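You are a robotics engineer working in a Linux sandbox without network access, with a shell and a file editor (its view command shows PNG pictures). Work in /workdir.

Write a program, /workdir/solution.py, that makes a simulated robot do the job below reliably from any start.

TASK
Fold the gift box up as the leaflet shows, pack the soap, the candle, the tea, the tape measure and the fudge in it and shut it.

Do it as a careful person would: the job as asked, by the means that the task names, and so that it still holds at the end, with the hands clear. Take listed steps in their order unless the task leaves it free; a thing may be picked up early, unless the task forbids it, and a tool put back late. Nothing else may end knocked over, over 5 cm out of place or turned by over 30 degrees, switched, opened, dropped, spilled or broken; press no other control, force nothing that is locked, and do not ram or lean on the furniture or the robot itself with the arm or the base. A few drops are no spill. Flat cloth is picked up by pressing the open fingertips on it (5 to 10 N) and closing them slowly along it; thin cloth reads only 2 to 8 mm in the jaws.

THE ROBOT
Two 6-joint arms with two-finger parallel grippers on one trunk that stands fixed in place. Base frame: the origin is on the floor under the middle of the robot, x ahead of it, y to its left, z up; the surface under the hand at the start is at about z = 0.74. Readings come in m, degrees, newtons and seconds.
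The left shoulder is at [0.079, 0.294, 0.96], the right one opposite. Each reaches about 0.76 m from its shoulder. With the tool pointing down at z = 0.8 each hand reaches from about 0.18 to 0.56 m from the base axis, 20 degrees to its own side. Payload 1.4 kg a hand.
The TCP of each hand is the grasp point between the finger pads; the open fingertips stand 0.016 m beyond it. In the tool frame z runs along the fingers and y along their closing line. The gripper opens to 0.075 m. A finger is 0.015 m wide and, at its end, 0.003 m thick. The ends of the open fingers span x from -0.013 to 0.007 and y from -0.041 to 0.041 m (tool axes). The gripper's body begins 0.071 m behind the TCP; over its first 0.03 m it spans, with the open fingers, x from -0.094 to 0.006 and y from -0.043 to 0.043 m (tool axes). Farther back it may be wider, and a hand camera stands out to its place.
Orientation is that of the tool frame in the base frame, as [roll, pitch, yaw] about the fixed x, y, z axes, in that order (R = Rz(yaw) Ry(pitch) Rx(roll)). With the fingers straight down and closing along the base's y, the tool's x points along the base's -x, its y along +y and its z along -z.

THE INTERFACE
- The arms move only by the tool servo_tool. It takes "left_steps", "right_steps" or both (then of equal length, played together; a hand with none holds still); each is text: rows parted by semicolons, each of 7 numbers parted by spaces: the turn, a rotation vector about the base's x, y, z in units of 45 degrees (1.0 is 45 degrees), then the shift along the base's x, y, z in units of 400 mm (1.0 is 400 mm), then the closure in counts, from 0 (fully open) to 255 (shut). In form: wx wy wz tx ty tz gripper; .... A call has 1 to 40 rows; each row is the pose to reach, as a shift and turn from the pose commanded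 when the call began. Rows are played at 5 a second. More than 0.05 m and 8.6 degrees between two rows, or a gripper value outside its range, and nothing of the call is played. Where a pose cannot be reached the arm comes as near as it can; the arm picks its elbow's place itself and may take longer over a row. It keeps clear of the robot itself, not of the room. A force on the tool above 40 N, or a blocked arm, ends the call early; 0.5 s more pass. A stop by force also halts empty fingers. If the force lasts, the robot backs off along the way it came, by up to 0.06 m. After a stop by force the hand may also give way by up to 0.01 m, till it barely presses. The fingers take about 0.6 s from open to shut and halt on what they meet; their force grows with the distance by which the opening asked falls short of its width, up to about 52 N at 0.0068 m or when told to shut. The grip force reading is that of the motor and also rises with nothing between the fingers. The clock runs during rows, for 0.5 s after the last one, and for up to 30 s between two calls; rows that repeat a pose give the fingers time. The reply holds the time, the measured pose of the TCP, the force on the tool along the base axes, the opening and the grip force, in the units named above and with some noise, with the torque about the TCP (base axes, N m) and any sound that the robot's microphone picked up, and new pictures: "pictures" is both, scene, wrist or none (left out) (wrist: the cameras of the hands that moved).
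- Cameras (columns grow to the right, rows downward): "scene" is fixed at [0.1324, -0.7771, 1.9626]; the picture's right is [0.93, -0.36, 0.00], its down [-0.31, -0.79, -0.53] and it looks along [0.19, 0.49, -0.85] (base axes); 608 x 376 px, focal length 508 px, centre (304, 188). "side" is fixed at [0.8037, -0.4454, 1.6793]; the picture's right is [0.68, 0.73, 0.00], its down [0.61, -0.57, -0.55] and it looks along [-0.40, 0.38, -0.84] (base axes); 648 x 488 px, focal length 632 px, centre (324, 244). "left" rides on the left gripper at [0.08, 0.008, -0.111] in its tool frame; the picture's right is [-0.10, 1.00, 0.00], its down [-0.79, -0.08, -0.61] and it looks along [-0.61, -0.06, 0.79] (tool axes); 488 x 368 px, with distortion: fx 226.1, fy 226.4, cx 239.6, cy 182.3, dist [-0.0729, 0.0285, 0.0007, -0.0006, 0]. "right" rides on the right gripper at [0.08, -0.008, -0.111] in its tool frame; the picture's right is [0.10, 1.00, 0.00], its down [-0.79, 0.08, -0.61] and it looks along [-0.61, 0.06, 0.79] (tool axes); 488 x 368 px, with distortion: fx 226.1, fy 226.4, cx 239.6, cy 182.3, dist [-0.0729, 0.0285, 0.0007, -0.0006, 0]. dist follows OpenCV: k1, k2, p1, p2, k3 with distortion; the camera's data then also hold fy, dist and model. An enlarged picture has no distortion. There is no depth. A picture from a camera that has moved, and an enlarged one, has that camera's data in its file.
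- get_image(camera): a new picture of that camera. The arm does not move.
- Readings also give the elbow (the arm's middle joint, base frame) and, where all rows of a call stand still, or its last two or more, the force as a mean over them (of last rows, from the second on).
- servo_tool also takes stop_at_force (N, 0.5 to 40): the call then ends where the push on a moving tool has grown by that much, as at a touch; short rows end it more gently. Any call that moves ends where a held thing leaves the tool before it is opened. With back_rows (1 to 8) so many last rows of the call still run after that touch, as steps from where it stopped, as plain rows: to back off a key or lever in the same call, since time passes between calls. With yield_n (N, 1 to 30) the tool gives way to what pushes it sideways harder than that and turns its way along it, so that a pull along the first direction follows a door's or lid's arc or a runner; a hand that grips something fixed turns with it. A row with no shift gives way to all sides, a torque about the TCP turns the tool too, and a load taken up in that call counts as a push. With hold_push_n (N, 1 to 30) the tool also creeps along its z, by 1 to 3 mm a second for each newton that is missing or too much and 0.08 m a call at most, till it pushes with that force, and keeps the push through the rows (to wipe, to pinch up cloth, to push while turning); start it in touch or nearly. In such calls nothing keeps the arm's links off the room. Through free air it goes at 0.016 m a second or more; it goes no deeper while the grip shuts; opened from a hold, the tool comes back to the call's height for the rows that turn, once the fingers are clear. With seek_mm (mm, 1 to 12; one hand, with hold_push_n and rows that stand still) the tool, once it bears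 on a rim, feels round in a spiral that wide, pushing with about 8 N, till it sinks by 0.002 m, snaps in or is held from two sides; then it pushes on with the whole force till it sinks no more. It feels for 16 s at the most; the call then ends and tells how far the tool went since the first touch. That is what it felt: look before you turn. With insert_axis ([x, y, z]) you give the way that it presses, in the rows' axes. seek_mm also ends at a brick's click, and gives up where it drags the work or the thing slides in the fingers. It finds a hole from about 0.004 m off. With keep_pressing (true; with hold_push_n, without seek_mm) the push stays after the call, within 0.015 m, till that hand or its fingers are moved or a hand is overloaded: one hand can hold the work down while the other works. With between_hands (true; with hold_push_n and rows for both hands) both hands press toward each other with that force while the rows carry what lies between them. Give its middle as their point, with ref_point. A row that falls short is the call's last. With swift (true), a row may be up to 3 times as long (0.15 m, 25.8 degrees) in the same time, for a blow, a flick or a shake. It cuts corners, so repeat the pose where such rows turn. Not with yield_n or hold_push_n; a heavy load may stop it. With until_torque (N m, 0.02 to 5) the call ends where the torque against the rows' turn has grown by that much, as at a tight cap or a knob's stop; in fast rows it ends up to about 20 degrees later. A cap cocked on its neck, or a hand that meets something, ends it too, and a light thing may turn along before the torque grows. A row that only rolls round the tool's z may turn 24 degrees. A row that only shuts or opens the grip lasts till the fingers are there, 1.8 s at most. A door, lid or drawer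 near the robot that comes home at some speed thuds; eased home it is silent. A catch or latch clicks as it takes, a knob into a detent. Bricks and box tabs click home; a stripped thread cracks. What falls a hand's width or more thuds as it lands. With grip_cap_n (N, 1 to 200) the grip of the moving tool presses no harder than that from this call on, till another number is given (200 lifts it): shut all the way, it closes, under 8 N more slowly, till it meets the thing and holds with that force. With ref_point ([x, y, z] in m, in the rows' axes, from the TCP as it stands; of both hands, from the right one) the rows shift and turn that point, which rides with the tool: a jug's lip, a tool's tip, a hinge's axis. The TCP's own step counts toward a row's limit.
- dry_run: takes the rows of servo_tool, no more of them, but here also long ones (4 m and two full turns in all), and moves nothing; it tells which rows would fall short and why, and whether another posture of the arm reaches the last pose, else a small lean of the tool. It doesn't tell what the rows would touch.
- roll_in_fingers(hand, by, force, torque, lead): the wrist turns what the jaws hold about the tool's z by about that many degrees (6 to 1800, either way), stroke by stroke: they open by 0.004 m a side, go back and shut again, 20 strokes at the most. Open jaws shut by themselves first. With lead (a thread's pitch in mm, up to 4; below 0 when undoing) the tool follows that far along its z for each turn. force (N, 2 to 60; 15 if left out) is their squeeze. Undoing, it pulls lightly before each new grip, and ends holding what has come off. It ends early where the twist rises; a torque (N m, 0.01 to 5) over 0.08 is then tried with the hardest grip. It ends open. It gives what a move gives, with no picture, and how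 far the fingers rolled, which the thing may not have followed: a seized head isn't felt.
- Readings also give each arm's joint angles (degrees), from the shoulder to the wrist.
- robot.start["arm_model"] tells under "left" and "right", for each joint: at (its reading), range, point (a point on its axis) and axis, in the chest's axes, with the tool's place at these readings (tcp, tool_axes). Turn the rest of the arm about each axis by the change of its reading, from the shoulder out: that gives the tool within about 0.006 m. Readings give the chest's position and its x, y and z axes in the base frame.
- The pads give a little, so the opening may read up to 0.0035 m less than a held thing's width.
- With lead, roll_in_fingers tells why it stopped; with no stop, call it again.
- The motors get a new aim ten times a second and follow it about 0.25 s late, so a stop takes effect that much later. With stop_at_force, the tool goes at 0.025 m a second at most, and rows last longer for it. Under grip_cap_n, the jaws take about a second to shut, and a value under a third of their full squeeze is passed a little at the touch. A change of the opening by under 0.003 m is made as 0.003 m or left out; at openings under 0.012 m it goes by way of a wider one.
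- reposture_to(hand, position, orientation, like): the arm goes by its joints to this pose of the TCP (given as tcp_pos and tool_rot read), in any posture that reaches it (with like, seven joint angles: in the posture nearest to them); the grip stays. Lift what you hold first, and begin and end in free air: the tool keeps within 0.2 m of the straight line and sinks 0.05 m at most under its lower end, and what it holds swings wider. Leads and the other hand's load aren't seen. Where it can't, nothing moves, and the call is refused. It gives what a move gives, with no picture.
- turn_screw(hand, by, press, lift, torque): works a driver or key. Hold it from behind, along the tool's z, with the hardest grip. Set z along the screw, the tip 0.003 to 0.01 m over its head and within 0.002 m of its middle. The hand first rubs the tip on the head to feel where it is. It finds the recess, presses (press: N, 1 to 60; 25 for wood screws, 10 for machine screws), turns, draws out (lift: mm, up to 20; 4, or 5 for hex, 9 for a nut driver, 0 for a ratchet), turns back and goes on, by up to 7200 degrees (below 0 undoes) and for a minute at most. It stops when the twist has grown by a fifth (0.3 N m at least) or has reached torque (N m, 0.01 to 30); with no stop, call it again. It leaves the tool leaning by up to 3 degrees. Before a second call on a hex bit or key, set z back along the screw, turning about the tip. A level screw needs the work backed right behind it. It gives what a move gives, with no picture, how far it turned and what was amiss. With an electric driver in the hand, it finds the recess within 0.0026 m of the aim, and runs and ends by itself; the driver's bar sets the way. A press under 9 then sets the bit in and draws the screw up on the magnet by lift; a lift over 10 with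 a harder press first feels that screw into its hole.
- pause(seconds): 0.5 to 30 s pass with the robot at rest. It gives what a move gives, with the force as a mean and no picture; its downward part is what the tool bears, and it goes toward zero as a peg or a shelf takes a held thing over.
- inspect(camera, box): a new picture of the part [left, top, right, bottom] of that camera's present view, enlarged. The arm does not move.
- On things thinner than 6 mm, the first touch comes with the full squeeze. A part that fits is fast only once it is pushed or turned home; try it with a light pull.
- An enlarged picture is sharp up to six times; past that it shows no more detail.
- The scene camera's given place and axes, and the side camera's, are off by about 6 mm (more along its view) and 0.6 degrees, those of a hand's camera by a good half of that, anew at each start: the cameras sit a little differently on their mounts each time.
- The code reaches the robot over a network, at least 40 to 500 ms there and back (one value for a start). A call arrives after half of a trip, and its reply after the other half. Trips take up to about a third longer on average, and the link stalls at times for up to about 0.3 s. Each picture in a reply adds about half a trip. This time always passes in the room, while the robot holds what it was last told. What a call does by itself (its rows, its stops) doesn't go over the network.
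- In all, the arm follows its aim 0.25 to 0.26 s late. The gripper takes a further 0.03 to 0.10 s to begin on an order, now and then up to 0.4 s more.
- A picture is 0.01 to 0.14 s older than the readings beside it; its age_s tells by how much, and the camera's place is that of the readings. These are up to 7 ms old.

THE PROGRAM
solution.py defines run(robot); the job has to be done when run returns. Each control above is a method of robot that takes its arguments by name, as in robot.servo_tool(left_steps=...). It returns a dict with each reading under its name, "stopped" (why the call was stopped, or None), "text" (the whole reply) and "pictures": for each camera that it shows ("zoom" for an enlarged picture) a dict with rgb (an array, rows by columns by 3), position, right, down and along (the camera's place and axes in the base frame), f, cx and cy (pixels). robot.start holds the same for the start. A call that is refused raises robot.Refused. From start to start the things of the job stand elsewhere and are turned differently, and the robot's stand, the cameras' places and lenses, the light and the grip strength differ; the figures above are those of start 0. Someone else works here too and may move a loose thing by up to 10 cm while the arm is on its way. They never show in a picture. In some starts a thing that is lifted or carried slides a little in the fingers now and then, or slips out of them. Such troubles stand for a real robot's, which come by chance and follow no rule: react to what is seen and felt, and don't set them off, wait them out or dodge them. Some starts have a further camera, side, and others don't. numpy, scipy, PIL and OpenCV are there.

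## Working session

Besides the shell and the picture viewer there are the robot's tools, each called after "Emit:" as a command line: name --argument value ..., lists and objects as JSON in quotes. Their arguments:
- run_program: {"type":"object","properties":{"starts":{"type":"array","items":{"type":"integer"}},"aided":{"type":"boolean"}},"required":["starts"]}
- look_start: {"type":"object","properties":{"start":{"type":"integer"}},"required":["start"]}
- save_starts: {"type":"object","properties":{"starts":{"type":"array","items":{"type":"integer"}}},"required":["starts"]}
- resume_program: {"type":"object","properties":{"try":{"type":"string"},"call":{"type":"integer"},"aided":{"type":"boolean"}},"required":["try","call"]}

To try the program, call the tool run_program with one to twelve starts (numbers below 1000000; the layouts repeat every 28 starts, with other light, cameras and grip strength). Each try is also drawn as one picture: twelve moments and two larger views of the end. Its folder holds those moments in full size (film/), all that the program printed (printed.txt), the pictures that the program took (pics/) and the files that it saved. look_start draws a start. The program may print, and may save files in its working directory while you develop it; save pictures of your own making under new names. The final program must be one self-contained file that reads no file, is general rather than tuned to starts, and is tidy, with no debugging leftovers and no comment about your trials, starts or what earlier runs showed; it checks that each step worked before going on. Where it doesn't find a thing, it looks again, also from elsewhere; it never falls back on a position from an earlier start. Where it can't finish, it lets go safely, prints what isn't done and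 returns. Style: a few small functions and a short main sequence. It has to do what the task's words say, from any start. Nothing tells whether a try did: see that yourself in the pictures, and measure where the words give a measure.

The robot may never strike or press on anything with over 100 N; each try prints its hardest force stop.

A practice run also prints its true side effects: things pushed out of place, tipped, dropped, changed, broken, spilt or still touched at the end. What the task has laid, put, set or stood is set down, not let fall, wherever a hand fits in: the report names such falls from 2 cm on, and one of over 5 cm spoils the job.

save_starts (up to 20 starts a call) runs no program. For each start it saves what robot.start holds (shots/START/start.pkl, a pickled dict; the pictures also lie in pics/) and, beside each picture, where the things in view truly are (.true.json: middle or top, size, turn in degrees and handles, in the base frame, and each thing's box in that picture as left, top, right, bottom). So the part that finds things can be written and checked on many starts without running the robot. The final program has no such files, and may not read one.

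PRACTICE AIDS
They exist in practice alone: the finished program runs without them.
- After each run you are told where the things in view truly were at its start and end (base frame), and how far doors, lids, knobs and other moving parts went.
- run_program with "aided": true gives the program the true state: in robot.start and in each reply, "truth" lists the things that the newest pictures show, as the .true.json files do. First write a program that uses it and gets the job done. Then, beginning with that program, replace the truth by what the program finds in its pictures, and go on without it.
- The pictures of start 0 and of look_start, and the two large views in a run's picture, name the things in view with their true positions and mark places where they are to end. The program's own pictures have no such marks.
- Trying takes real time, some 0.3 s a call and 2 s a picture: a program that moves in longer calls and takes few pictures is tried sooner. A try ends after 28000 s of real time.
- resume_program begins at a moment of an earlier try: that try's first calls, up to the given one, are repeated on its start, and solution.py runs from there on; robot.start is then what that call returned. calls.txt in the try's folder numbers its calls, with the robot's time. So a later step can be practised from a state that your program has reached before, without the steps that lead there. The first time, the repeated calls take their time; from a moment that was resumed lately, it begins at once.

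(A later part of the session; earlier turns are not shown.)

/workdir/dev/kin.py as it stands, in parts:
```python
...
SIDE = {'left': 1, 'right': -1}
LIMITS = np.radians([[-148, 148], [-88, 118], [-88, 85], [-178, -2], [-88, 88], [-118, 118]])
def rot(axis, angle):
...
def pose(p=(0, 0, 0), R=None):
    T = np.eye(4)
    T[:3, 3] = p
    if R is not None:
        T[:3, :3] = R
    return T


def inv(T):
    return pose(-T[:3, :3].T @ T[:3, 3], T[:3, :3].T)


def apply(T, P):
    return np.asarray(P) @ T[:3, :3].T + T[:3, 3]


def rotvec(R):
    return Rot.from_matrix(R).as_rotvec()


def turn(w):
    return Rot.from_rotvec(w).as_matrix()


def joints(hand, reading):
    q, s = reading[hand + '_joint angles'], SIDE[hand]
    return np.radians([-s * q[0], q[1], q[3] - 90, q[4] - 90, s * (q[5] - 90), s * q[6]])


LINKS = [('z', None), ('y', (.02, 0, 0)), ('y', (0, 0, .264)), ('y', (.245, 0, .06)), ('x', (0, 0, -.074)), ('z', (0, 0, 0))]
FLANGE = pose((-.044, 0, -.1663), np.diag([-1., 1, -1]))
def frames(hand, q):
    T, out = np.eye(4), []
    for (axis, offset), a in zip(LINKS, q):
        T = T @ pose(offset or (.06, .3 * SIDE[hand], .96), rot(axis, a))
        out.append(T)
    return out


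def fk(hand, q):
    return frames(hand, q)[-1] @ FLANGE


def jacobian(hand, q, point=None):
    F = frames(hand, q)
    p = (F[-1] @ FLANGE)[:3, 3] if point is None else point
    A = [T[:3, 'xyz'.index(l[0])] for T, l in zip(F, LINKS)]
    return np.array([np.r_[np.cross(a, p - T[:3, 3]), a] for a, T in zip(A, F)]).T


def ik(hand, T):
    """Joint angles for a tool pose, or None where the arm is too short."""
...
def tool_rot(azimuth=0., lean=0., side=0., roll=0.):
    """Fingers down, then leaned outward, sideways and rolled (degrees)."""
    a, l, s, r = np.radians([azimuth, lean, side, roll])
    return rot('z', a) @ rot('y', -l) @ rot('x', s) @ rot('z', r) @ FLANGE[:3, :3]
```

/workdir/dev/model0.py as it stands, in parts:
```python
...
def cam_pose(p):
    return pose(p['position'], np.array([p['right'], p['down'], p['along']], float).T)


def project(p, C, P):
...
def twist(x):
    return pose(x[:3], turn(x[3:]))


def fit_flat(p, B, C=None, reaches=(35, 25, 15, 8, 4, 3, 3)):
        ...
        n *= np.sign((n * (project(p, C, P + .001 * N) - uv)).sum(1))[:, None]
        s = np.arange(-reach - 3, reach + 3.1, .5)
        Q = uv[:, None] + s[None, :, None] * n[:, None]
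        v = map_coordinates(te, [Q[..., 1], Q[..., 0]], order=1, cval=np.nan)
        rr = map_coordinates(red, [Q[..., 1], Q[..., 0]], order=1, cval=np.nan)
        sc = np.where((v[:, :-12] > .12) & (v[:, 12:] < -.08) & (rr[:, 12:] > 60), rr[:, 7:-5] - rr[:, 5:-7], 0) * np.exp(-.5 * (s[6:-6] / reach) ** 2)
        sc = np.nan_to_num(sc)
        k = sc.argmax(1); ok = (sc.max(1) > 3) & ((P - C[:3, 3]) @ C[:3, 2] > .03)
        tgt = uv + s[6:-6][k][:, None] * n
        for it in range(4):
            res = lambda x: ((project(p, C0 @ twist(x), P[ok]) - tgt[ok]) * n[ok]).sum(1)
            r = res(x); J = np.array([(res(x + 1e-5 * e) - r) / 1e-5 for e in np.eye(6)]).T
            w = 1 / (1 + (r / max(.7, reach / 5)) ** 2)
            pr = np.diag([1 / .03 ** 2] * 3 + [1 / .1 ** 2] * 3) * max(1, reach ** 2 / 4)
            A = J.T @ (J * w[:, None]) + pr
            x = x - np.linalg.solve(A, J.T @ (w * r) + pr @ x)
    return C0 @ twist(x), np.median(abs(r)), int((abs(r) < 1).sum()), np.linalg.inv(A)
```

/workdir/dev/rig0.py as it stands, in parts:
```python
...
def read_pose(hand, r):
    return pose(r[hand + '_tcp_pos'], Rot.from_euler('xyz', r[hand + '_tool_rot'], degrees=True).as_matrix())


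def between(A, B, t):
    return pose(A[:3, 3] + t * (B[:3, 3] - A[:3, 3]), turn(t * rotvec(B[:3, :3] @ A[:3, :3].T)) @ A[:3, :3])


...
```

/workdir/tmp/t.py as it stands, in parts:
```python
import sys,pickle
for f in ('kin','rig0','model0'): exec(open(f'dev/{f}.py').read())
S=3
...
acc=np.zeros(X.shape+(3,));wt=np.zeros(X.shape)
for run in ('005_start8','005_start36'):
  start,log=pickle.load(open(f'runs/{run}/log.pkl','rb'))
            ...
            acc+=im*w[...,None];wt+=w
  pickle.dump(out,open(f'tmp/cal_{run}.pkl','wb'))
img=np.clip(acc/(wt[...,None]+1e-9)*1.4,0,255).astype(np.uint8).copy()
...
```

View /workdir/tmp/a.png

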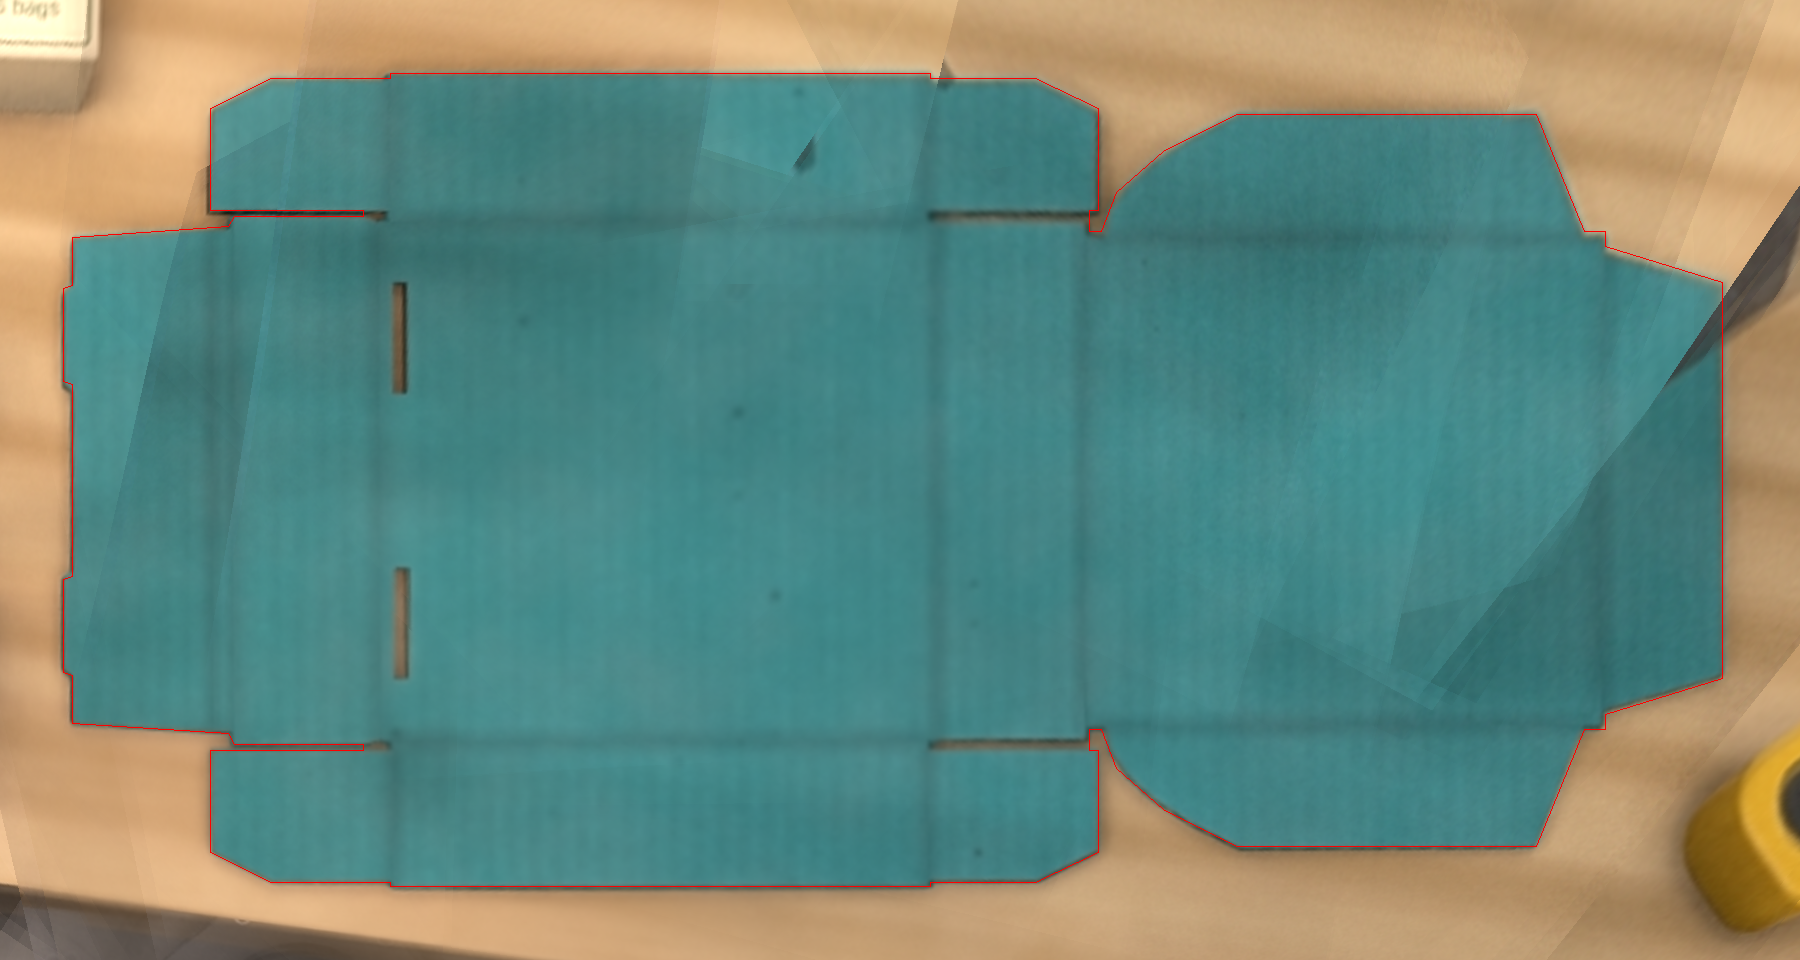

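```bash
cd /workdir; python3 - <<'EOF'
s=open('dev/model0.py').read()
s=s.replace("""        tgt = uv + s[6:-6][k][:, None] * n
""","""        kk = np.clip(k, 2, sc.shape[1] - 3); ii = np.arange(len(k))
        g5 = np.maximum(np.array([sc[ii, kk + d] for d in range(-2, 3)]) - .5 * sc.max(1), 0)
        a, b, c = sc[ii, kk - 2], sc[ii, kk], sc[ii, kk + 2]
        tgt = uv + (s[6:-6][kk] + np.clip(.5 * (a - c) / np.minimum(a - 2 * b + c, -1e-6), -.5, .5))[:, None] * n
""")
open('dev/model0.py','w').write(s)
EOF
python3 tmp/t.py > /dev/null
cat > tmp/cal.py <<'EOF'
import sys,pickle
for f in ('kin','rig0','model0'): exec(open(f'dev/{f}.py').read())
from scipy.optimize import least_squares
def torque(h,q):
    F=frames(h,q); m=[(1,(0,0,.13),1.47),(2,(.12,0,.054),.98),(3,(0,0,-.054),.47),(4,(0,0,-.01),.4),(5,(0,0,-.07),.6)]
    tau=np.zeros(6)
    for i,c,w in m:
        p=apply(F[i],c)
        for j in range(i+1):
            a=F[j][:3,'xyz'.index(LINKS[j][0])]; tau[j]+=a@np.cross(p-F[j][:3,3],(0,0,-9.81*w))
    return tau
for run in ('005_start8','005_start36'):
  D=pickle.load(open(f'tmp/cal_{run}.pkl','rb'))
  for h in SIDE:
    d=[x for x in D if x[0]==h and x[7]<.4]
    M=np.mean([inv(x[5])@x[4] for x in d],0); M[:3,:3]=Rot.from_matrix(M[:3,:3]).as_matrix()
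    tq=[torque(h,x[1]) for x in d]
    for mask,name in (((1,0,0,0,0),'off'),((1,1,0,0,0),'off+cam'),((1,1,1,0,0),'+play'),((1,1,0,1,0),'+sag'),((1,1,1,1,0),'+play+sag'),((1,1,1,1,1),'+base')):
        m=np.repeat(mask,6)
        def err(x):
            x=x*m;E=[]
            for (hh,q,qc,C,Cr,T,cov,e,n),t in zip(d,tq):
                Cp=twist(x[24:30])@fk(h,q+x[:6]+x[12:18]*np.sign(q-qc)+x[18:24]*t)@M@twist(x[6:12])
                E_=inv(C)@Cp; E.append(np.r_[E_[:3,3],rotvec(E_[:3,:3])])
            return np.array(E)
        W=[np.linalg.cholesky(np.linalg.inv(x[6]*.5+np.diag([.0003**2]*3+[.001**2]*3))).T for x in d]
        sol=least_squares(lambda x:np.r_[np.concatenate([w@e for w,e in zip(W,err(x))]),x/np.r_[[.05]*6,[.004]*3,[.008]*3,[.01]*6,[.003]*3,[.02]*3,[.01]*6]],np.zeros(30))
        E=err(sol.x); x=sol.x
        tip=E[:,:3]+np.cross(E[:,3:],apply(inv(M),(0,0,.016)))
        print(run,h,len(d),name,'cost %.0f'%sol.cost,'tip rms',(tip.std(0)*1000).round(2),'rot',np.degrees(E[:,3:].std(0)).round(2))
        if name in('+play+sag','+base'): print('   off',np.degrees(x[:6]).round(2),'cam',(x[6:9]*1000).round(1),np.degrees(x[9:12]).round(2),'play',np.degrees(x[12:18]).round(2),'sag',np.degrees(x[18:24]).round(2),(x[24:27]*1000).round(1),np.degrees(x[27:]).round(2))
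EOF
python3 tmp/cal.py
```

```text
005_start8 left 22 off cost 2276 tip rms [4.25 2.85 1.38] rot [0.3  0.22 0.25]
005_start8 left 22 off+cam cost 1077 tip rms [2.48 2.46 1.09] rot [0.27 0.21 0.24]
005_start8 left 22 +play cost 742 tip rms [2.07 2.04 0.84] rot [0.28 0.23 0.17]
005_start8 left 22 +sag cost 980 tip rms [2.43 2.28 1.03] rot [0.31 0.24 0.22]
005_start8 left 22 +play+sag cost 717 tip rms [2.07 1.95 0.78] rot [0.29 0.24 0.16]
   off [ 0.57  1.74 -2.02  2.36  1.21 -1.84] cam [-0.9 -2.  -8. ] [-0.03  0.23  0.26] play [ 0.22  0.03 -0.02  0.07  0.11  0.12] sag [-0.   -0.02  0.06  0.45  0.2   0.  ] [0. 0. 0.] [0. 0. 0.]
005_start8 left 22 +base cost 160 tip rms [0.99 1.   0.56] rot [0.12 0.12 0.16]
   off [-0.18  0.14  0.74  1.45  0.62 -0.53] cam [-1.4 -1.5 -9.9] [-0.    0.23  0.24] play [ 0.15  0.04 -0.    0.03  0.06  0.1 ] sag [ 0.    0.06 -0.    0.59  1.16 -0.  ] [29.1  3.8 -3.5] [ 0.12 -1.11 -0.49]
005_start8 right 22 off cost 2312 tip rms [3.5  3.74 1.76] rot [0.4  0.36 0.21]
005_start8 right 22 off+cam cost 1743 tip rms [3.14 3.01 1.34] rot [0.39 0.39 0.29]
005_start8 right 22 +play cost 1431 tip rms [2.73 2.89 1.37] rot [0.39 0.34 0.25]
005_start8 right 22 +sag cost 1316 tip rms [2.76 2.14 1.44] rot [0.45 0.37 0.28]
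005_start8 right 22 +play+sag cost 992 tip rms [2.37 2.02 1.45] rot [0.44 0.31 0.23]
   off [-1.62  2.73 -5.16  3.51  0.71  2.31] cam [-2.  -1.9  5.1] [0.08 0.29 0.22] play [ 0.24 -0.02 -0.05 -0.01  0.19  0.22] sag [-0.   -0.11  0.6   0.97 -2.    0.  ] [0. 0. 0.] [0. 0. 0.]
005_start8 right 22 +base cost 162 tip rms [1.   0.92 0.7 ] rot [0.23 0.21 0.12]
   off [-1.3   0.3  -0.38  3.43  1.37  1.48] cam [-1.7 -1.5  2.5] [-0.17  0.33  0.27] play [ 0.15  0.08 -0.02  0.05  0.15  0.18] sag [-0.    0.07  0.09  0.99  0.72  0.  ] [31.8 -0.1 -6. ] [-0.02 -1.25  0.49]
005_start36 left 22 off cost 1169 tip rms [2.71 2.28 1.18] rot [0.27 0.23 0.26]
005_start36 left 22 off+cam cost 1078 tip rms [2.45 2.31 1.13] rot [0.27 0.24 0.26]
005_start36 left 22 +play cost 616 tip rms [1.7  1.83 0.84] rot [0.27 0.25 0.17]
005_start36 left 22 +sag cost 981 tip rms [2.36 2.12 1.07] rot [0.3  0.25 0.25]
005_start36 left 22 +play+sag cost 600 tip rms [1.68 1.73 0.79] rot [0.29 0.25 0.17]
   off [ 0.55  1.9  -1.72  2.32  1.24 -1.93] cam [ 0.6 -0.1 -3.1] [-0.04 -0.06 -0.01] play [0.26 0.06 0.01 0.12 0.18 0.15] sag [ 0.   -0.02 -0.01  0.3  -0.19  0.  ] [0. 0. 0.] [0. 0. 0.]
005_start36 left 22 +base cost 131 tip rms [0.72 0.94 0.56] rot [0.13 0.14 0.13]
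   off [-0.2   0.38  0.66  1.41  0.73 -0.67] cam [ 0.1 -0.  -4.1] [ 0.   -0.06 -0.03] play [0.17 0.07 0.02 0.08 0.13 0.13] sag [-0.    0.05 -0.01  0.46  0.8  -0.  ] [26.6  3.6 -2.2] [ 0.09 -1.   -0.45]
005_start36 right 22 off cost 2151 tip rms [3.16 3.57 1.35] rot [0.39 0.33 0.23]
005_start36 right 22 off+cam cost 1764 tip rms [3.29 2.97 1.26] rot [0.37 0.36 0.3 ]
005_start36 right 22 +play cost 1316 tip rms [2.33 2.79 1.36] rot [0.41 0.35 0.26]
005_start36 right 22 +sag cost 1329 tip rms [2.9  2.11 1.42] rot [0.41 0.35 0.28]
005_start36 right 22 +play+sag cost 966 tip rms [2.08 2.   1.43] rot [0.43 0.34 0.23]
   off [-1.67  2.91 -5.22  3.47  0.7   2.44] cam [-1.6  1.8 -1.9] [ 0.19 -0.08 -0.08] play [0.24 0.01 0.08 0.18 0.16 0.24] sag [ 0.   -0.13  0.65  0.49 -1.96  0.  ] [0. 0. 0.] [0. 0. 0.]
005_start36 right 22 +base cost 167 tip rms [0.78 0.7  0.64] rot [0.22 0.24 0.12]
   off [-1.4   0.71 -0.36  3.31  1.33  1.64] cam [-1.4  2.2 -4.4] [-0.07 -0.06 -0.05] play [ 0.14  0.06 -0.    0.1   0.12  0.19] sag [-0.    0.05  0.13  0.65  0.92 -0.  ] [33.   2.4 -4.7] [ 0.12 -1.33  0.52]
```

```bash
cd /workdir; cat > tmp/cal.py <<'EOF'
import sys,pickle
for f in ('kin','rig0','model0'): exec(open(f'dev/{f}.py').read())
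from scipy.optimize import least_squares
def torque(h,q):
    F=frames(h,q); m=[(1,(0,0,.13),1.47),(2,(.12,0,.054),.98),(3,(0,0,-.054),.47),(4,(0,0,-.01),.4),(5,(0,0,-.07),.6)]
    tau=np.zeros(6)
    for i,c,w in m:
        p=apply(F[i],c)
        for j in range(i+1):
            a=F[j][:3,'xyz'.index(LINKS[j][0])]; tau[j]+=a@np.cross(p-F[j][:3,3],(0,0,-9.81*w))
    return tau
def adj(T):
    R,p=T[:3,:3],T[:3,3]; S=np.cross(np.eye(3),p)
    return np.block([[R,S@R],[0*R,R]])
runs=sys.argv[1:]
for h in SIDE:
    d=[]
    for k,run in enumerate(runs):
        d+=[(k,)+x for x in pickle.load(open(f'tmp/cal_{run}.pkl','rb')) if x[0]==h and x[7]<.4]
    M=np.mean([inv(x[6])@x[5] for x in d],0); M[:3,:3]=Rot.from_matrix(M[:3,:3]).as_matrix()
    names=['off']*6+['play']*6+['sag']*6+['cam']*12+['baseT']*3+['baseR']*3+['len']*15+['twist']*15+['gain']*6+['sin']*12
    prior=np.r_[[.05]*6,[.01]*6,[.003]*3,[.02]*3,([.004]*3+[.008]*3)*2,[.02]*3,[.02]*3,[.01]*15,[.02]*15,[.03]*6,[.02]*12]
    W=[np.linalg.cholesky(np.linalg.inv(x[7]*.3+np.diag([.0003**2]*3+[.001**2]*3))).T for x in d]
    tq=[torque(h,x[2]) for x in d]
    for use in ('','baseT','baseR','baseT baseR','len','baseT len','twist','baseT gain','baseT sin','baseT baseR len','baseT baseR twist','baseT baseR gain','baseT baseR sin','baseT baseR len twist gain sin'):
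        m=np.array([n in ('off play sag cam '+use).split() for n in names])
        def err(y):
            x=np.zeros(len(m));x[m]=y;E=[]
            for (k,hh,q,qc,C,Cr,T,cov,e,n),t in zip(d,tq):
                qq=q+x[:6]+x[6:12]*np.sign(q-qc)+x[12:18]*t+x[66:72]*q+x[72:78]*np.sin(2*q)+x[78:84]*np.cos(2*q)
                T=pose((.06,.3*SIDE[h],.96))@twist(x[30:36])@pose(R=rot('z',qq[0]))
                for i in range(1,6):
                    T=T@pose(LINKS[i][1]+x[33+3*i:36+3*i],turn(x[48+3*i:51+3*i])@rot(LINKS[i][0],qq[i]))
                E_=inv(C)@T@FLANGE@M@twist(x[18+6*k:24+6*k]); E.append(np.r_[E_[:3,3],rotvec(E_[:3,:3])])
            return np.array(E)
        sol=least_squares(lambda y:np.r_[np.concatenate([w@e for w,e in zip(W,err(y))]),y/prior[m]],np.zeros(m.sum()),max_nfev=5,x_scale=prior[m])
        E=err(sol.x); x=np.zeros(len(m));x[m]=sol.x
        tip=E[:,:3]+np.cross(E[:,3:],apply(inv(M),(0,0,.016)))
        print(h,use,'cost %.0f'%sol.cost,'tip rms',(tip.std(0)*1000).round(2),'rot',np.degrees(E[:,3:].std(0)).round(2))
        if use in('baseT baseR','baseT','len'): print('     ',{n:(x[np.array(names)==n]*(1000 if n in('baseT','len') else 57.3)).round(2).tolist() for n in ('off play sag '+use).split()})
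EOF
time python3 tmp/cal.py 005_start8 005_start36
```

```text
left  cost 1589 tip rms [1.91 1.85 0.77] rot [0.28 0.24 0.17]
left baseT cost 622 tip rms [0.91 1.08 0.73] rot [0.18 0.18 0.18]
      {'off': [-0.57, -0.67, 0.71, 1.52, 1.32, -0.82], 'play': [0.16, 0.06, -0.0, 0.05, 0.08, 0.08], 'sag': [-0.0, 0.08, -0.01, 0.57, 0.48, 0.0], 'baseT': [12.36, 0.47, -0.89]}
left baseR cost 1379 tip rms [1.75 1.69 0.84] rot [0.29 0.21 0.17]
left baseT baseR cost 349 tip rms [0.89 0.98 0.55] rot [0.12 0.13 0.15]
      {'off': [-0.57, 0.34, 0.76, 1.4, 0.64, -0.6], 'play': [0.16, 0.05, 0.01, 0.04, 0.09, 0.12], 'sag': [-0.0, 0.06, -0.01, 0.53, 1.16, 0.0], 'baseT': [12.8, 1.41, -1.47], 'baseR': [0.04, -1.16, -0.09]}
left len cost 939 tip rms [1.48 1.4  0.93] rot [0.17 0.19 0.16]
      {'off': [-0.14, -0.15, -0.0, 0.48, 1.26, -1.23], 'play': [0.19, 0.06, 0.03, 0.08, 0.11, 0.1], 'sag': [-0.0, 0.07, 0.28, 0.31, 0.66, -0.0], 'len': [3.77, 1.46, 7.19, -0.41, 1.46, -1.96, 5.2, 1.46, 2.65, 0.31, 1.46, 4.77, 0.31, -0.75, -0.36]}
left baseT len cost 540 tip rms [0.86 0.87 0.73] rot [0.17 0.18 0.18]
left twist cost 1050 tip rms [1.51 1.7  0.82] rot [0.18 0.2  0.15]
left baseT gain cost 615 tip rms [0.92 1.05 0.76] rot [0.18 0.18 0.17]
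left baseT sin cost 552 tip rms [0.88 1.02 0.65] rot [0.18 0.18 0.15]
left baseT baseR len cost 290 tip rms [0.8  0.81 0.57] rot [0.12 0.13 0.14]
left baseT baseR twist cost 335 tip rms [0.83 0.98 0.55] rot [0.12 0.13 0.14]
left baseT baseR gain cost 341 tip rms [0.88 0.95 0.59] rot [0.12 0.13 0.15]
left baseT baseR sin cost 291 tip rms [0.86 0.85 0.53] rot [0.12 0.13 0.14]
left baseT baseR len twist gain sin cost 251 tip rms [0.79 0.76 0.5 ] rot [0.12 0.13 0.12]
right  cost 2327 tip rms [2.28 2.04 1.45] rot [0.42 0.31 0.23]
right baseT cost 746 tip rms [0.89 0.89 0.73] rot [0.31 0.29 0.16]
      {'off': [-1.01, -0.33, -1.65, 3.07, 0.87, 1.81], 'play': [0.13, -0.01, 0.01, 0.07, 0.12, 0.19], 'sag': [0.0, 0.02, 0.48, 0.41, -0.85, -0.0], 'baseT': [13.66, 2.22, -4.1]}
right baseR cost 1821 tip rms [1.94 1.99 1.51] rot [0.4  0.3  0.19]
right baseT baseR cost 386 tip rms [0.91 0.84 0.68] rot [0.22 0.22 0.12]
      {'off': [-0.75, 0.52, -0.36, 3.38, 1.38, 1.59], 'play': [0.14, 0.07, -0.02, 0.06, 0.14, 0.18], 'sag': [0.0, 0.06, 0.11, 0.85, 1.0, -0.0], 'baseT': [13.36, 0.83, -4.47], 'baseR': [0.08, -1.36, -0.12]}
right len cost 1450 tip rms [1.98 1.22 1.04] rot [0.32 0.29 0.19]
      {'off': [-1.34, -1.04, -1.03, 1.92, 0.8, 2.12], 'play': [0.23, 0.03, 0.04, 0.05, 0.16, 0.23], 'sag': [-0.0, 0.04, 0.71, 0.62, -0.99, 0.0], 'len': [7.0, -1.07, -5.12, -0.0, -1.07, 2.66, -0.69, -1.07, 8.25, 2.34, -1.07, 3.29, 2.34, 1.37, -5.67]}
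right baseT len cost 676 tip rms [0.94 0.84 0.59] rot [0.31 0.3  0.16]
right twist cost 1489 tip rms [1.89 1.48 1.25] rot [0.32 0.21 0.18]
right baseT gain cost 700 tip rms [0.89 0.88 0.73] rot [0.32 0.29 0.16]
right baseT sin cost 632 tip rms [0.95 0.91 0.63] rot [0.3  0.27 0.14]
right baseT baseR len cost 369 tip rms [0.89 0.83 0.65] rot [0.22 0.23 0.12]
right baseT baseR twist cost 293 tip rms [0.93 0.89 0.6 ] rot [0.22 0.18 0.11]
right baseT baseR gain cost 355 tip rms [0.93 0.81 0.69] rot [0.22 0.22 0.12]
right baseT baseR sin cost 322 tip rms [0.98 0.8  0.61] rot [0.22 0.21 0.12]
right baseT baseR len twist gain sin cost 229 tip rms [0.93 0.74 0.52] rot [0.23 0.18 0.12]
real	0m44.060s
user	0m54.549s
sys	0m0.081s
```

```bash
cd /workdir; cat >> dev/kin.py <<'EOF'


MASSES = [(1, (0, 0, .13), 1.47), (2, (.12, 0, .054), .98), (3, (0, 0, -.054), .47), (4, (0, 0, -.01), .4), (5, (0, 0, -.07), .6)]


def gravity_torque(hand, q):
    F, tau = frames(hand, q), np.zeros(6)
    for i, centre, mass in MASSES:
        p = apply(F[i], centre)
        for j in range(1, i + 1):
            a, d = F[j][:3, 'xyz'.index(LINKS[j][0])], p - F[j][:3, 3]
            tau[j] += 9.81 * mass * (a[1] * d[0] - a[0] * d[1])
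    return tau
EOF
cat > tmp/t.py <<'EOF'
import sys,pickle
for f in ('kin','rig0','model0'): exec(open(f'dev/{f}.py').read())
for run in ('005_start8','005_start36'):
  start,log=pickle.load(open(f'runs/{run}/log.pkl','rb'))
  for h in SIDE:
    rows=[];prev=read_pose(h,start);qp=joints(h,start);FT=[];EE=[]
    for cmd,r in log:
        if not np.allclose(cmd[h],prev):
            q=ik(h,cmd[h]); dq=q-ik(h,between(prev,cmd[h],.85)); e=joints(h,r)-q
            rows.append((np.degrees(dq),np.degrees(e),gravity_torque(h,q),np.degrees(q-qp)))
            J=jacobian(h,joints(h,r)); FT.append(J.T@np.r_[r[h+'_wrist_force'],r[h+'_wrist_torque']]);EE.append(e)
            qp=joints(h,r)
        prev=cmd[h]
    dq,e,t,tot=map(np.array,zip(*rows)); FT=np.array(FT);EE=np.array(EE)
    for j in range(6):
        m=(abs(dq[:,j])>.3)&(np.sign(dq[:,j])==np.sign(tot[:,j]))
        s=-np.sign(dq[m,j]); A=np.c_[s,s*abs(t[m,j]),t[m,j],s*0+1] if j in(1,2) else np.c_[s,s*0+1]
        x=np.linalg.lstsq(A,e[m,j],rcond=None)[0]
        print(run,h,j,m.sum(),x.round(2),'res %.2f'%(A@x-e[m,j]).std(),'tau',t[:,j].min().round(1),t[:,j].max().round(1),'kp',np.polyfit(EE[:,j],FT[:,j],1).round(2))
EOF
python3 tmp/t.py
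```

```text
005_start8 left 0 21 [ 0.33 -0.06] res 0.15 tau 0.0 0.0 kp [21.88 -0.03]
005_start8 left 1 17 [ 0.43  0.09  0.02 -0.14] res 0.20 tau 4.2 10.7 kp [-6.17  0.12]
005_start8 left 2 17 [-3.51  0.89  0.54 -2.19] res 0.37 tau 4.4 5.4 kp [44.33 -0.08]
005_start8 left 3 21 [0.92 0.02] res 0.38 tau -0.1 0.7 kp [-19.81   0.22]
005_start8 left 4 19 [0.99 0.05] res 0.18 tau -0.2 0.2 kp [ 0.77 -0.01]
005_start8 left 5 22 [ 1.   -0.04] res 0.25 tau -0.0 0.0 kp [2.59 0.01]
005_start8 right 0 21 [0.35 0.08] res 0.21 tau 0.0 0.0 kp [22.35 -0.03]
005_start8 right 1 18 [-0.34  0.18 -0.04  0.67] res 0.27 tau 4.2 11.4 kp [-12.44   0.11]
005_start8 right 2 20 [-3.72  0.97  0.4  -1.76] res 0.60 tau 4.3 5.2 kp [34.72  0.06]
005_start8 right 3 18 [ 1.29 -0.16] res 0.48 tau -0.2 0.6 kp [-24.12   0.09]
005_start8 right 4 21 [ 0.92 -0.01] res 0.26 tau -0.2 0.2 kp [-0.22 -0.  ]
005_start8 right 5 21 [1.07 0.07] res 0.26 tau -0.0 0.0 kp [ 0.55 -0.01]
005_start36 left 0 21 [ 0.35 -0.01] res 0.10 tau 0.0 0.0 kp [23.36 -0.03]
005_start36 left 1 17 [0.06 0.14 0.01 0.06] res 0.11 tau 4.2 10.7 kp [-5.29  0.06]
005_start36 left 2 18 [ 0.16  0.18  0.27 -1.  ] res 0.15 tau 4.4 5.4 kp [35.48 -0.05]
005_start36 left 3 21 [1.01 0.04] res 0.28 tau -0.1 0.7 kp [-21.    0.2]
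005_start36 left 4 19 [0.96 0.03] res 0.23 tau -0.2 0.2 kp [ 0.   -0.02]
005_start36 left 5 23 [ 1.08 -0.06] res 0.18 tau -0.0 0.0 kp [2.26 0.02]
005_start36 right 0 21 [0.32 0.05] res 0.19 tau 0.0 0.0 kp [ 0.94 -0.03]
005_start36 right 1 18 [ 0.27  0.11 -0.01  0.23] res 0.11 tau 4.2 11.4 kp [-10.96   0.06]
005_start36 right 2 20 [-0.3   0.27  0.12 -0.32] res 0.25 tau 4.3 5.2 kp [43.9  -0.05]
005_start36 right 3 18 [ 1.14 -0.14] res 0.35 tau -0.2 0.6 kp [-27.05   0.07]
005_start36 right 4 21 [ 0.92 -0.01] res 0.29 tau -0.2 0.2 kp [ 3.61 -0.02]
005_start36 right 5 21 [ 0.96 -0.02] res 0.25 tau -0.0 0.0 kp [ 1.7  -0.01]
```

```bash
cd /workdir; cat > tmp/cal2.py <<'EOF'
import sys,pickle
for f in ('kin','rig0','model0'): exec(open(f'dev/{f}.py').read())
from scipy.optimize import least_squares
PLAY=np.radians([.15,.06,0,.05,.11,.15]); SAG=np.radians([0,.06,.05,.7,1.0,0])
d=[x for x in pickle.load(open(f'tmp/cal_005_start8.pkl','rb')) if x[7]<.4]
M={}
for h in SIDE:
    M[h]=np.mean([inv(x[5])@x[4] for x in d if x[0]==h],0); M[h][:3,:3]=Rot.from_matrix(M[h][:3,:3]).as_matrix()
W=[np.linalg.cholesky(np.linalg.inv(x[6]*.3+np.diag([.0003**2]*3+[.001**2]*3))).T for x in d]
tq=[gravity_torque(x[0],x[1]) for x in d]
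def err(x):
    E=[]
    for (h,q,qc,C,*_),t in zip(d,tq):
        k=6 if h=='left' else 18
        E_=inv(C)@pose((0,0,.96))@twist(x[:6])@pose((0,0,-.96))@fk(h,q+x[k:k+6]+PLAY*np.sign(q-qc)+SAG*t)@M[h]@twist(x[k+6:k+12]); E.append(np.r_[E_[:3,3],rotvec(E_[:3,:3])])
    return np.array(E)
prior=np.r_[[.02]*6,([.05]*6+[.004]*3+[.008]*3)*2]
sol=least_squares(lambda y:np.r_[np.concatenate([w@e for w,e in zip(W,err(y))]),y/prior],np.zeros(30),x_scale=prior)
print(sol.cost,err(sol.x).std(0)); print(sol.x.round(5).tolist()); print(M)
for h,k in(('left',6),('right',18)): print((M[h]@twist(sol.x[k+6:k+12])).round(4))
EOF
python3 tmp/cal2.py
```

```text
412.8849842339077 [0.0014 0.0013 0.0007 0.0034 0.0032 0.0024]
[0.01322, 0.00102, -0.00486, 0.0014, -0.02191, 0.00088, -0.01167, 0.00363, 0.00643, 0.0281, 0.00969, -0.00982, -0.00143, -0.00138, -0.01006, -0.0001, 0.00406, 0.00419, -0.01617, 0.00846, 0.00167, 0.05641, 0.02362, 0.02681, -0.0016, -0.00121, 0.00245, -0.00284, 0.00526, 0.0042]
{'left': array([[-0.0987, -0.7872, -0.6087,  0.0797],
       [ 0.9951, -0.0785, -0.0598,  0.0076],
       [-0.0007, -0.6117,  0.7911, -0.1104],
       [ 0.    ,  0.    ,  0.    ,  1.    ]]), 'right': array([[ 0.0961, -0.7868, -0.6097,  0.0803],
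       [ 0.9954,  0.0756,  0.0594, -0.0081],
       [-0.0007, -0.6126,  0.7904, -0.1103],
       [ 0.    ,  0.    ,  0.    ,  1.    ]])}
[[-0.0995 -0.7867 -0.6092  0.0871]
 [ 0.995  -0.0827 -0.0558  0.0069]
 [-0.0065 -0.6117  0.791  -0.1175]
 [ 0.      0.      0.      1.    ]]
[[ 0.096  -0.7855 -0.6114  0.0796]
 [ 0.9953  0.0712  0.0649 -0.0096]
 [-0.0074 -0.6148  0.7887 -0.1077]
 [ 0.      0.      0.      1.    ]]
```

```bash
cd /workdir; cat > dev/rig.py <<'EOF'
PLAY = np.radians([.15, .06, 0, .05, .11, .15])
SAG = np.radians([0, .06, .05, .7, 1., 0])
DROOP = np.radians([0, .1, .25, 0, 0, 0])
TIP = pose((-.003, 0, .016))
OPEN, SHUT = 0, 255


def twist(x):
    return pose(x[:3], turn(x[3:]))


def between(A, B, t):
    return pose(A[:3, 3] + t * (B[:3, 3] - A[:3, 3]), turn(t * rotvec(B[:3, :3] @ A[:3, :3].T)) @ A[:3, :3])


def apart(A, B):
    return np.linalg.norm(A[:3, 3] - B[:3, 3]), np.linalg.norm(rotvec(B[:3, :3] @ A[:3, :3].T))


class Arm:
    """One arm. Poses are those of the fingertips in the table's frame."""

    def __init__(self, hand, reading):
        self.hand, self.grip = hand, OPEN
        self.stand, self.offset = pose((0, 0, -.74)), np.zeros(6)
        self.q = joints(hand, reading)
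        self.aim, self.lead, self.sent = self.q.copy(), np.zeros(6), fk(hand, self.q)
        self.goal = self.tip()

    def true_joints(self, q, lead):
        return q + self.offset - PLAY * np.sign(lead) + SAG * gravity_torque(self.hand, q)

    def tip(self):
        return self.stand @ fk(self.hand, self.true_joints(self.q, self.lead)) @ TIP

    def motor(self, T):
        q = ik(self.hand, inv(self.stand) @ T @ inv(TIP))
        return None if q is None else q - self.offset - SAG * gravity_torque(self.hand, q)

    def margin(self, T):
        q = self.motor(T)
        return -30. if q is None else np.degrees(min((q - LIMITS[:, 0]).min(), (LIMITS[:, 1] - q).min(), (q[2] + 1.33) / 2))

    def friction(self, q):
        return np.radians([.33, .15 + .13 * abs(gravity_torque(self.hand, q)[1]), .95, 1., .95, 1.05])

    def command(self, T):
        """The pose to ask for, so that the joints, which trail by their friction, get to T."""
        q = self.motor(T)
        if q is None:
            raise RuntimeError('out of reach %s' % T[:3, 3])
        moves = abs(q - self.aim) > .001
        self.lead = np.where(moves, np.sign(q - self.aim) * self.friction(q), self.lead)
        self.aim, self.goal = np.where(moves, q, self.aim), T
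        return self.asked()

    def asked(self):
        return fk(self.hand, np.clip(self.aim + self.lead + PLAY * np.sign(self.lead) - DROOP, *LIMITS.T))

    def trim(self):
        """The pose to ask for to take out what is left of the joints' error."""
        e = self.aim + PLAY * np.sign(self.lead) - self.q
        back = np.sign(e) * self.friction(self.q) * .85
        self.lead = np.where(abs(e) < np.radians([.1, .1, .1, .2, .2, .5]), self.lead, np.where(e * self.lead > 0, self.lead + e, back))
        return self.asked()


class Rig:
    def __init__(self, robot):
        self.robot, self.now = robot, robot.start
        self.arms = {h: Arm(h, self.now) for h in SIDE}

    def take(self, reading):
        self.now = reading
        for h, arm in self.arms.items():
            arm.q = joints(h, reading)
        return reading

    def send(self, rows, **options):
        """Play rows {hand: [(pose to ask for, closure)]}, split where they are too long."""
        n = max(map(len, rows.values()))
        rows = {h: (r + r[-1:] * n)[:n] for h, r in rows.items()}
        fine, last = {h: [] for h in rows}, {h: self.arms[h].sent for h in rows}
        for i in range(n):
            parts = 1 + int(max(max(np.divide(apart(last[h], rows[h][i][0]), (.048, .145))) for h in rows))
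            for h, r in rows.items():
                fine[h] += [(between(last[h], r[i][0], (k + 1) / parts), r[i][1]) for k in range(parts)]
                last[h] = r[i][0]
        n = len(fine[h])
        for k in range(0, n, 40):
            args = dict(options) if k + 40 >= n else {o: v for o, v in options.items() if o != 'pictures'}
            for h, r in fine.items():
                arm = self.arms[h]
                args[h + '_steps'] = '; '.join(' '.join('%.5f' % v for v in np.r_[
                    rotvec(T[:3, :3] @ arm.sent[:3, :3].T) / (np.pi / 4), (T - arm.sent)[:3, 3] / .4]) + ' %d' % g for T, g in r[k:k + 40])
                arm.sent, arm.grip = r[k:k + 40][-1]
            self.take(self.robot.servo_tool(**args))
            if self.now['stopped']:
                break
        return self.now

    def move(self, step=.03, grip=None, hold=0, pictures=None, trim=0, **goals):
        """Lead the hands through their lists of poses, in step with each other."""
        goals = {h: [g] if isinstance(g, np.ndarray) else list(g) for h, g in goals.items()}
        rows = {h: [] for h in goals}
        for i in range(max(map(len, goals.values()))):
            ends = {h: (self.arms[h].goal, g[min(i, len(g) - 1)]) for h, g in goals.items()}
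            n = 1 + int(max(max(np.divide(apart(*e), (step, min(.12, step * 8)))) for e in ends.values()))
            for h, e in ends.items():
                g = self.arms[h].grip if grip is None else grip[h] if isinstance(grip, dict) else grip
                rows[h] += [(self.arms[h].command(between(*e, (k + 1) / n)), g) for k in range(n)]
        options = {'pictures': pictures} if pictures else {}
        self.send({h: r + r[-1:] * hold for h, r in rows.items()}, **({} if trim else options))
        for k in range(trim):
            self.send({h: [(self.arms[h].trim(), self.arms[h].grip)] for h in goals}, **(options if k == trim - 1 else {}))
        return self.now
EOF
cat > dev/dbg.py <<'EOF'
import pickle, cv2
np.set_printoptions(precision=4, suppress=True, linewidth=170)
_LOG = open('out.txt', 'w')
def log(*a):
    print(*a, file=_LOG, flush=True)
def box_pose(truth):
    b = [t for t in truth if t['name'] == 'gift box'][0]
    return pose(b['centre'][:2] + [0], rot('z', np.radians(b['yaw'])))
def short(n):
    return ''.join(w[0] for w in n.split()).upper() if n not in ('lid',) else 'LID'
def angles(r):
    return {short(t['name'][9:]): round(t['now']) for t in r.get('truth', []) if 'now' in t}
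def cal8(g):
    x = np.array([0.01322, 0.00102, -0.00486, 0.0014, -0.02191, 0.00088, -0.01167, 0.00363, 0.00643, 0.0281, 0.00969, -0.00982, -0.00143, -0.00138, -0.01006, -0.0001, 0.00406, 0.00419, -0.01617, 0.00846, 0.00167, 0.05641, 0.02362, 0.02681, -0.0016, -0.00121, 0.00245, -0.00284, 0.00526, 0.0042])
    for h, k in (('left', 6), ('right', 18)):
        a = g.arms[h]
        a.stand = pose((0, 0, .22)) @ twist(x[:6]) @ pose((0, 0, -.96)); a.offset = x[k:k + 6]; a.goal = a.tip()
def mm(v):
    return (np.asarray(v) * 1000).round(1)
def azim(h, p):
    return np.degrees(np.arctan2(p[1] - .3 * SIDE[h], p[0] - .06))
EOF
cat > tmp/e.py <<'EOF'
def run(robot):
    g = Rig(robot); cal8(g)
    B = box_pose(robot.start['truth'])
    L, R = g.arms['left'], g.arms['right']
    sc = robot.start['pictures']['scene']
    cam = sc['position'] - (0, 0, .74)
    g.move(right=pose((.25, -.45, .25), tool_rot(-30)))
    shots = []
    p = np.array([.40, .15, .12]); v = (p - cam) / np.linalg.norm(p - cam)
    for ax, grip in ((1, 255), (0, 255), (0, 0)):
        best = None
        for a in range(0, 360, 5):
            for sg in (1, -1):
                u = np.cross(v, (0, 0, 1)); u /= np.linalg.norm(u); z = turn(v * np.radians(a)) @ u
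                M = np.c_[np.cross(sg * v, z), sg * v, z] if ax == 1 else np.c_[sg * v, np.cross(z, sg * v), z]
                T = pose(p, M); m = min(L.margin(T), 15) - 10 * z[2]
                if z[2] < -.3 and (best is None or m > best[0]): best = (m, T)
        log(best[0]); T = best[1]
        g.move(left=T, grip=grip, trim=1, pictures='wrist')
        uv = project(sc, cam_pose(sc), apply(T, (-.02, 0, -.05)) + (0, 0, .74))
        z = robot.inspect(camera='scene', box=[int(uv[0] - 75), int(uv[1] - 47), int(uv[0] + 75), int(uv[1] + 47)])
        shots.append((L.tip(), z['pictures']['zoom'], g.now['pictures']['left']))
    rng = np.random.default_rng(0)
    g.move(left=pose(p, tool_rot(azim('left', p), 15)))
    for i in range(12):
        T = pose(p + rng.uniform(-.04, .04, 3), tool_rot(azim('left', p), 15 + rng.uniform(-10, 10), rng.uniform(-10, 10), rng.uniform(-10, 10)))
        g.move(left=T, step=(.03, .008)[i % 2]); e = [mm((L.tip() - T)[:3, 3])]
        for k in range(2):
            g.send({'left': [(L.trim(), L.grip)]}); e.append(mm((L.tip() - T)[:3, 3]))
        log(i, *e, np.degrees(L.q - L.aim).round(1))
    pickle.dump((robot.start, shots), open('log.pkl', 'wb'))
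EOF
cat dev/kin.py dev/rig.py dev/model0.py dev/dbg.py tmp/e.py > solution.py
```

```text
(no output)
```

Emit:
run_program --starts '[8]' --aided true

```text
start 8: the program ran to its end; ended at 60 s after 47 calls; force stops 0; side effects: none; picture: runs/006_start8/film.png
truly, at the start (base frame, m): gift box middle [0.424, 0.001, 0.741], turned -173.0 degrees; soap middle [0.319, 0.248, 0.75], turned 177.0 degrees; gift box inside top [0.424, -0.001, 0.743], turned -173.0 degrees; candle middle [0.412, 0.268, 0.75], turned 73.0 degrees; tea middle [0.542, 0.242, 0.75], turned -84.0 degrees; tape measure middle [0.35, -0.38, 0.749], turned 42.0 degrees; fudge middle [0.391, -0.501, 0.75], turned 57.0 degrees; gift box right lid wing middle [0.353, -0.241, 0.741], turned to 0.0 degrees (shut 90.0, open 0.0); gift box right back ear middle [0.329, -0.128, 0.741], turned to 0.0 degrees (shut 90.0, open 0.0); gift box lid middle [0.453, -0.224, 0.741], turned to 0.0 degrees (shut 90.0, open 0.0); gift box back wall middle [0.439, -0.114, 0.741], turned to -0.0 degrees (shut 90.0, open 0.0); gift box right side middle [0.313, -0.013, 0.741], turned to 0.0 degrees (shut 90.0, open 0.0); gift box lid flap middle [0.467, -0.33, 0.741], turned to 0.0 degrees (shut 90.0, open 0.0); gift box left lid wing middle [0.554, -0.214, 0.741], turned to 0.0 degrees (shut 90.0, open 0.0); gift box left back ear middle [0.549, -0.099, 0.741], turned to 0.0 degrees (shut 90.0, open 0.0); gift box left side middle [0.534, 0.016, 0.741], turned to 0.0 degrees (shut 90.0, open 0.0)
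truly, at the end (base frame, m): gift box middle [0.424, 0.001, 0.741], turned -173.0 degrees; soap middle [0.319, 0.248, 0.75], turned 177.0 degrees; gift box inside top [0.424, -0.001, 0.743], turned -173.0 degrees; candle middle [0.412, 0.268, 0.75], turned 73.0 degrees; tea middle [0.542, 0.242, 0.75], turned -84.0 degrees; tape measure middle [0.35, -0.38, 0.749], turned 42.0 degrees; fudge middle [0.391, -0.501, 0.75], turned 57.0 degrees; gift box inner wall middle [0.401, 0.171, 0.741], turned to 0.0 degrees (shut 90.0, open 0.0); gift box wall top middle [0.405, 0.144, 0.741], turned to -0.0 degrees (shut 90.0, open 0.0); gift box front wall middle [0.408, 0.116, 0.741], turned to -0.0 degrees (shut 90.0, open 0.0); gift box right front ear middle [0.298, 0.103, 0.741], turned to -0.0 degrees (shut 90.0, open 0.0); gift box left front ear middle [0.518, 0.132, 0.741], turned to -0.0 degrees (shut 90.0, open 0.0); gift box right side middle [0.313, -0.013, 0.741], turned to 0.0 degrees (shut 90.0, open 0.0); gift box left side middle [0.534, 0.016, 0.741], turned to 0.0 degrees (shut 90.0, open 0.0); gift box back wall middle [0.439, -0.114, 0.741], turned to -0.0 degrees (shut 90.0, open 0.0); gift box right back ear middle [0.329, -0.128, 0.741], turned to 0.0 degrees (shut 90.0, open 0.0)
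truly, parts that move: gift box right lid wing turns from 90 (shut) to 0 (open) degrees: 0 at the start, 0 to 0 on the way, 0 at the end; gift box right back ear turns from 90 (shut) to 0 (open) degrees: 0 at the start, 0 to 0 on the way, 0 at the end; gift box lid turns from 90 (shut) to 0 (open) degrees: 0 at the start, 0 to 0 on the way, 0 at the end; gift box back wall turns from 90 (shut) to 0 (open) degrees: -0 at the start, -0 to -0 on the way, -0 at the end; gift box right side turns from 90 (shut) to 0 (open) degrees: 0 at the start, 0 to 0 on the way, 0 at the end; gift box lid flap turns from 90 (shut) to 0 (open) degrees: 0 at the start, 0 to 0 on the way, 0 at the end; gift box left lid wing turns from 90 (shut) to 0 (open) degrees: 0 at the start, 0 to 0 on the way, 0 at the end; gift box left back ear turns from 90 (shut) to 0 (open) degrees: 0 at the start, 0 to 0 on the way, 0 at the end
```

```bash
cd /workdir; d=$(ls -d runs/*|tail -1); cat $d/out.txt; cat > tmp/t.py <<'EOF'
import sys,pickle,os
os.chdir('tmp')
for f in ('kin','rig','model0','dbg'): exec(open(f'../dev/{f}.py').read())
start,shots=pickle.load(open('../'+sys.argv[1]+'/log.pkl','rb'))
B=pose((0,0,.741))@box_pose(start['truth'])
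C,e,n,cov=fit_flat(start['pictures']['scene'],B,reaches=(15,10,8,4,3,3)); print(e,n)
ims=[]
for k,(T,p,w) in enumerate(shots):
    A,Z=np.meshgrid(np.arange(-100,60,.25)/1000,np.arange(-130,30,.25)/1000)
    P=np.stack([A,0*A,Z],-1) if k==0 else np.stack([0*A-.005,A+.02,Z],-1)
    uv=project(p,C,apply(pose((0,0,.74))@T@inv(TIP),P)).astype(np.float32)
    im=cv2.remap(p['rgb'],uv[...,0],uv[...,1],cv2.INTER_CUBIC); im=(255*(im/255)**.55).astype(np.uint8)
    for i in range(0,640,40):
        im[i,::4]=(255,0,0) if i!=520 else (0,255,0); im[::4,i]=(255,0,0) if i!=(400 if k==0 else 320) else (0,255,0)
    ims.append(im)
cv2.imwrite('a.png',np.hstack(ims)[...,::-1])
EOF
python3 tmp/t.py $d
```

```text
21.451534478326582
21.451534478326582
21.451534478326582
0 [ 1.6 -2.4 -1.4] [-2.2  1.2  1.1] [-0.7 -0.3 -0.2] [-0.3  0.1 -0.2  0.2  0.2  0.3]
1 [-2.9  0.6  0.1] [ 1.1 -0.2  0.7] [-0.3  0.4 -0.2] [ 0.  -0.1  0.2 -0.2 -0.2  0.1]
2 [ 9.4 -5.5 -3. ] [-9.2  2.8  2. ] [-3.3  1.5 -2. ] [-0.2  0.3 -0.1  0.7  0.3  0.3]
3 [-2.1  0.1  0.6] [ 1.1 -1.1  1.1] [-0.7  1.2  1.8] [ 0.3 -0.2 -0.1  0.6  0.   0.5]
4 [-0.5  0.1  1.3] [0.7 0.  1.6] [ 0.6 -0.6 -0.2] [ 0.2 -0.   0.2 -0.5 -0.4 -0.5]
5 [-1.7 -0.1  0.8] [-0.7  0.  -1.6] [ 0.9  0.4 -1.3] [ 0.3  0.4 -0.2  0.  -0.1 -0.7]
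6 [10.  -4.2  0.5] [-6.7  3.1 -0.5] [-1.7  1.2  0.3] [-0.1  0.1 -0.3  0.6  0.2  0. ]
7 [-0.4  1.6 -0.4] [ 2.5 -1.3 -1.3] [ 0.2  0.2 -2.1] [-0.1  0.3  0.1 -0.3  0.2  0.4]
8 [ 3.  -6.5  1.2] [-1.8  2.9  3.5] [-1.3  1.6  2.4] [-0.  -0.2 -0.1  0.6  0.3 -0.5]
9 [-1.9  1.   0.5] [ 1.8 -3.2  0.7] [-0.5 -0.7 -0.6] [ 0.2  0.1 -0.1  0.1 -0.3  0.6]
10 [-0.4  1.  -1. ] [ 0.1  0.6 -0.6] [ 0.1 -0.9 -0.2] [ 0.1 -0.  -0.  -0.2 -0.2  0.6]
11 [-0.1 -1.1 -0.1] [-0.7  1.   2.1] [1.5 1.7 1. ] [ 0.4  0.  -0.2  0.   0.3 -0.5]
0.16807259606176853 262
```

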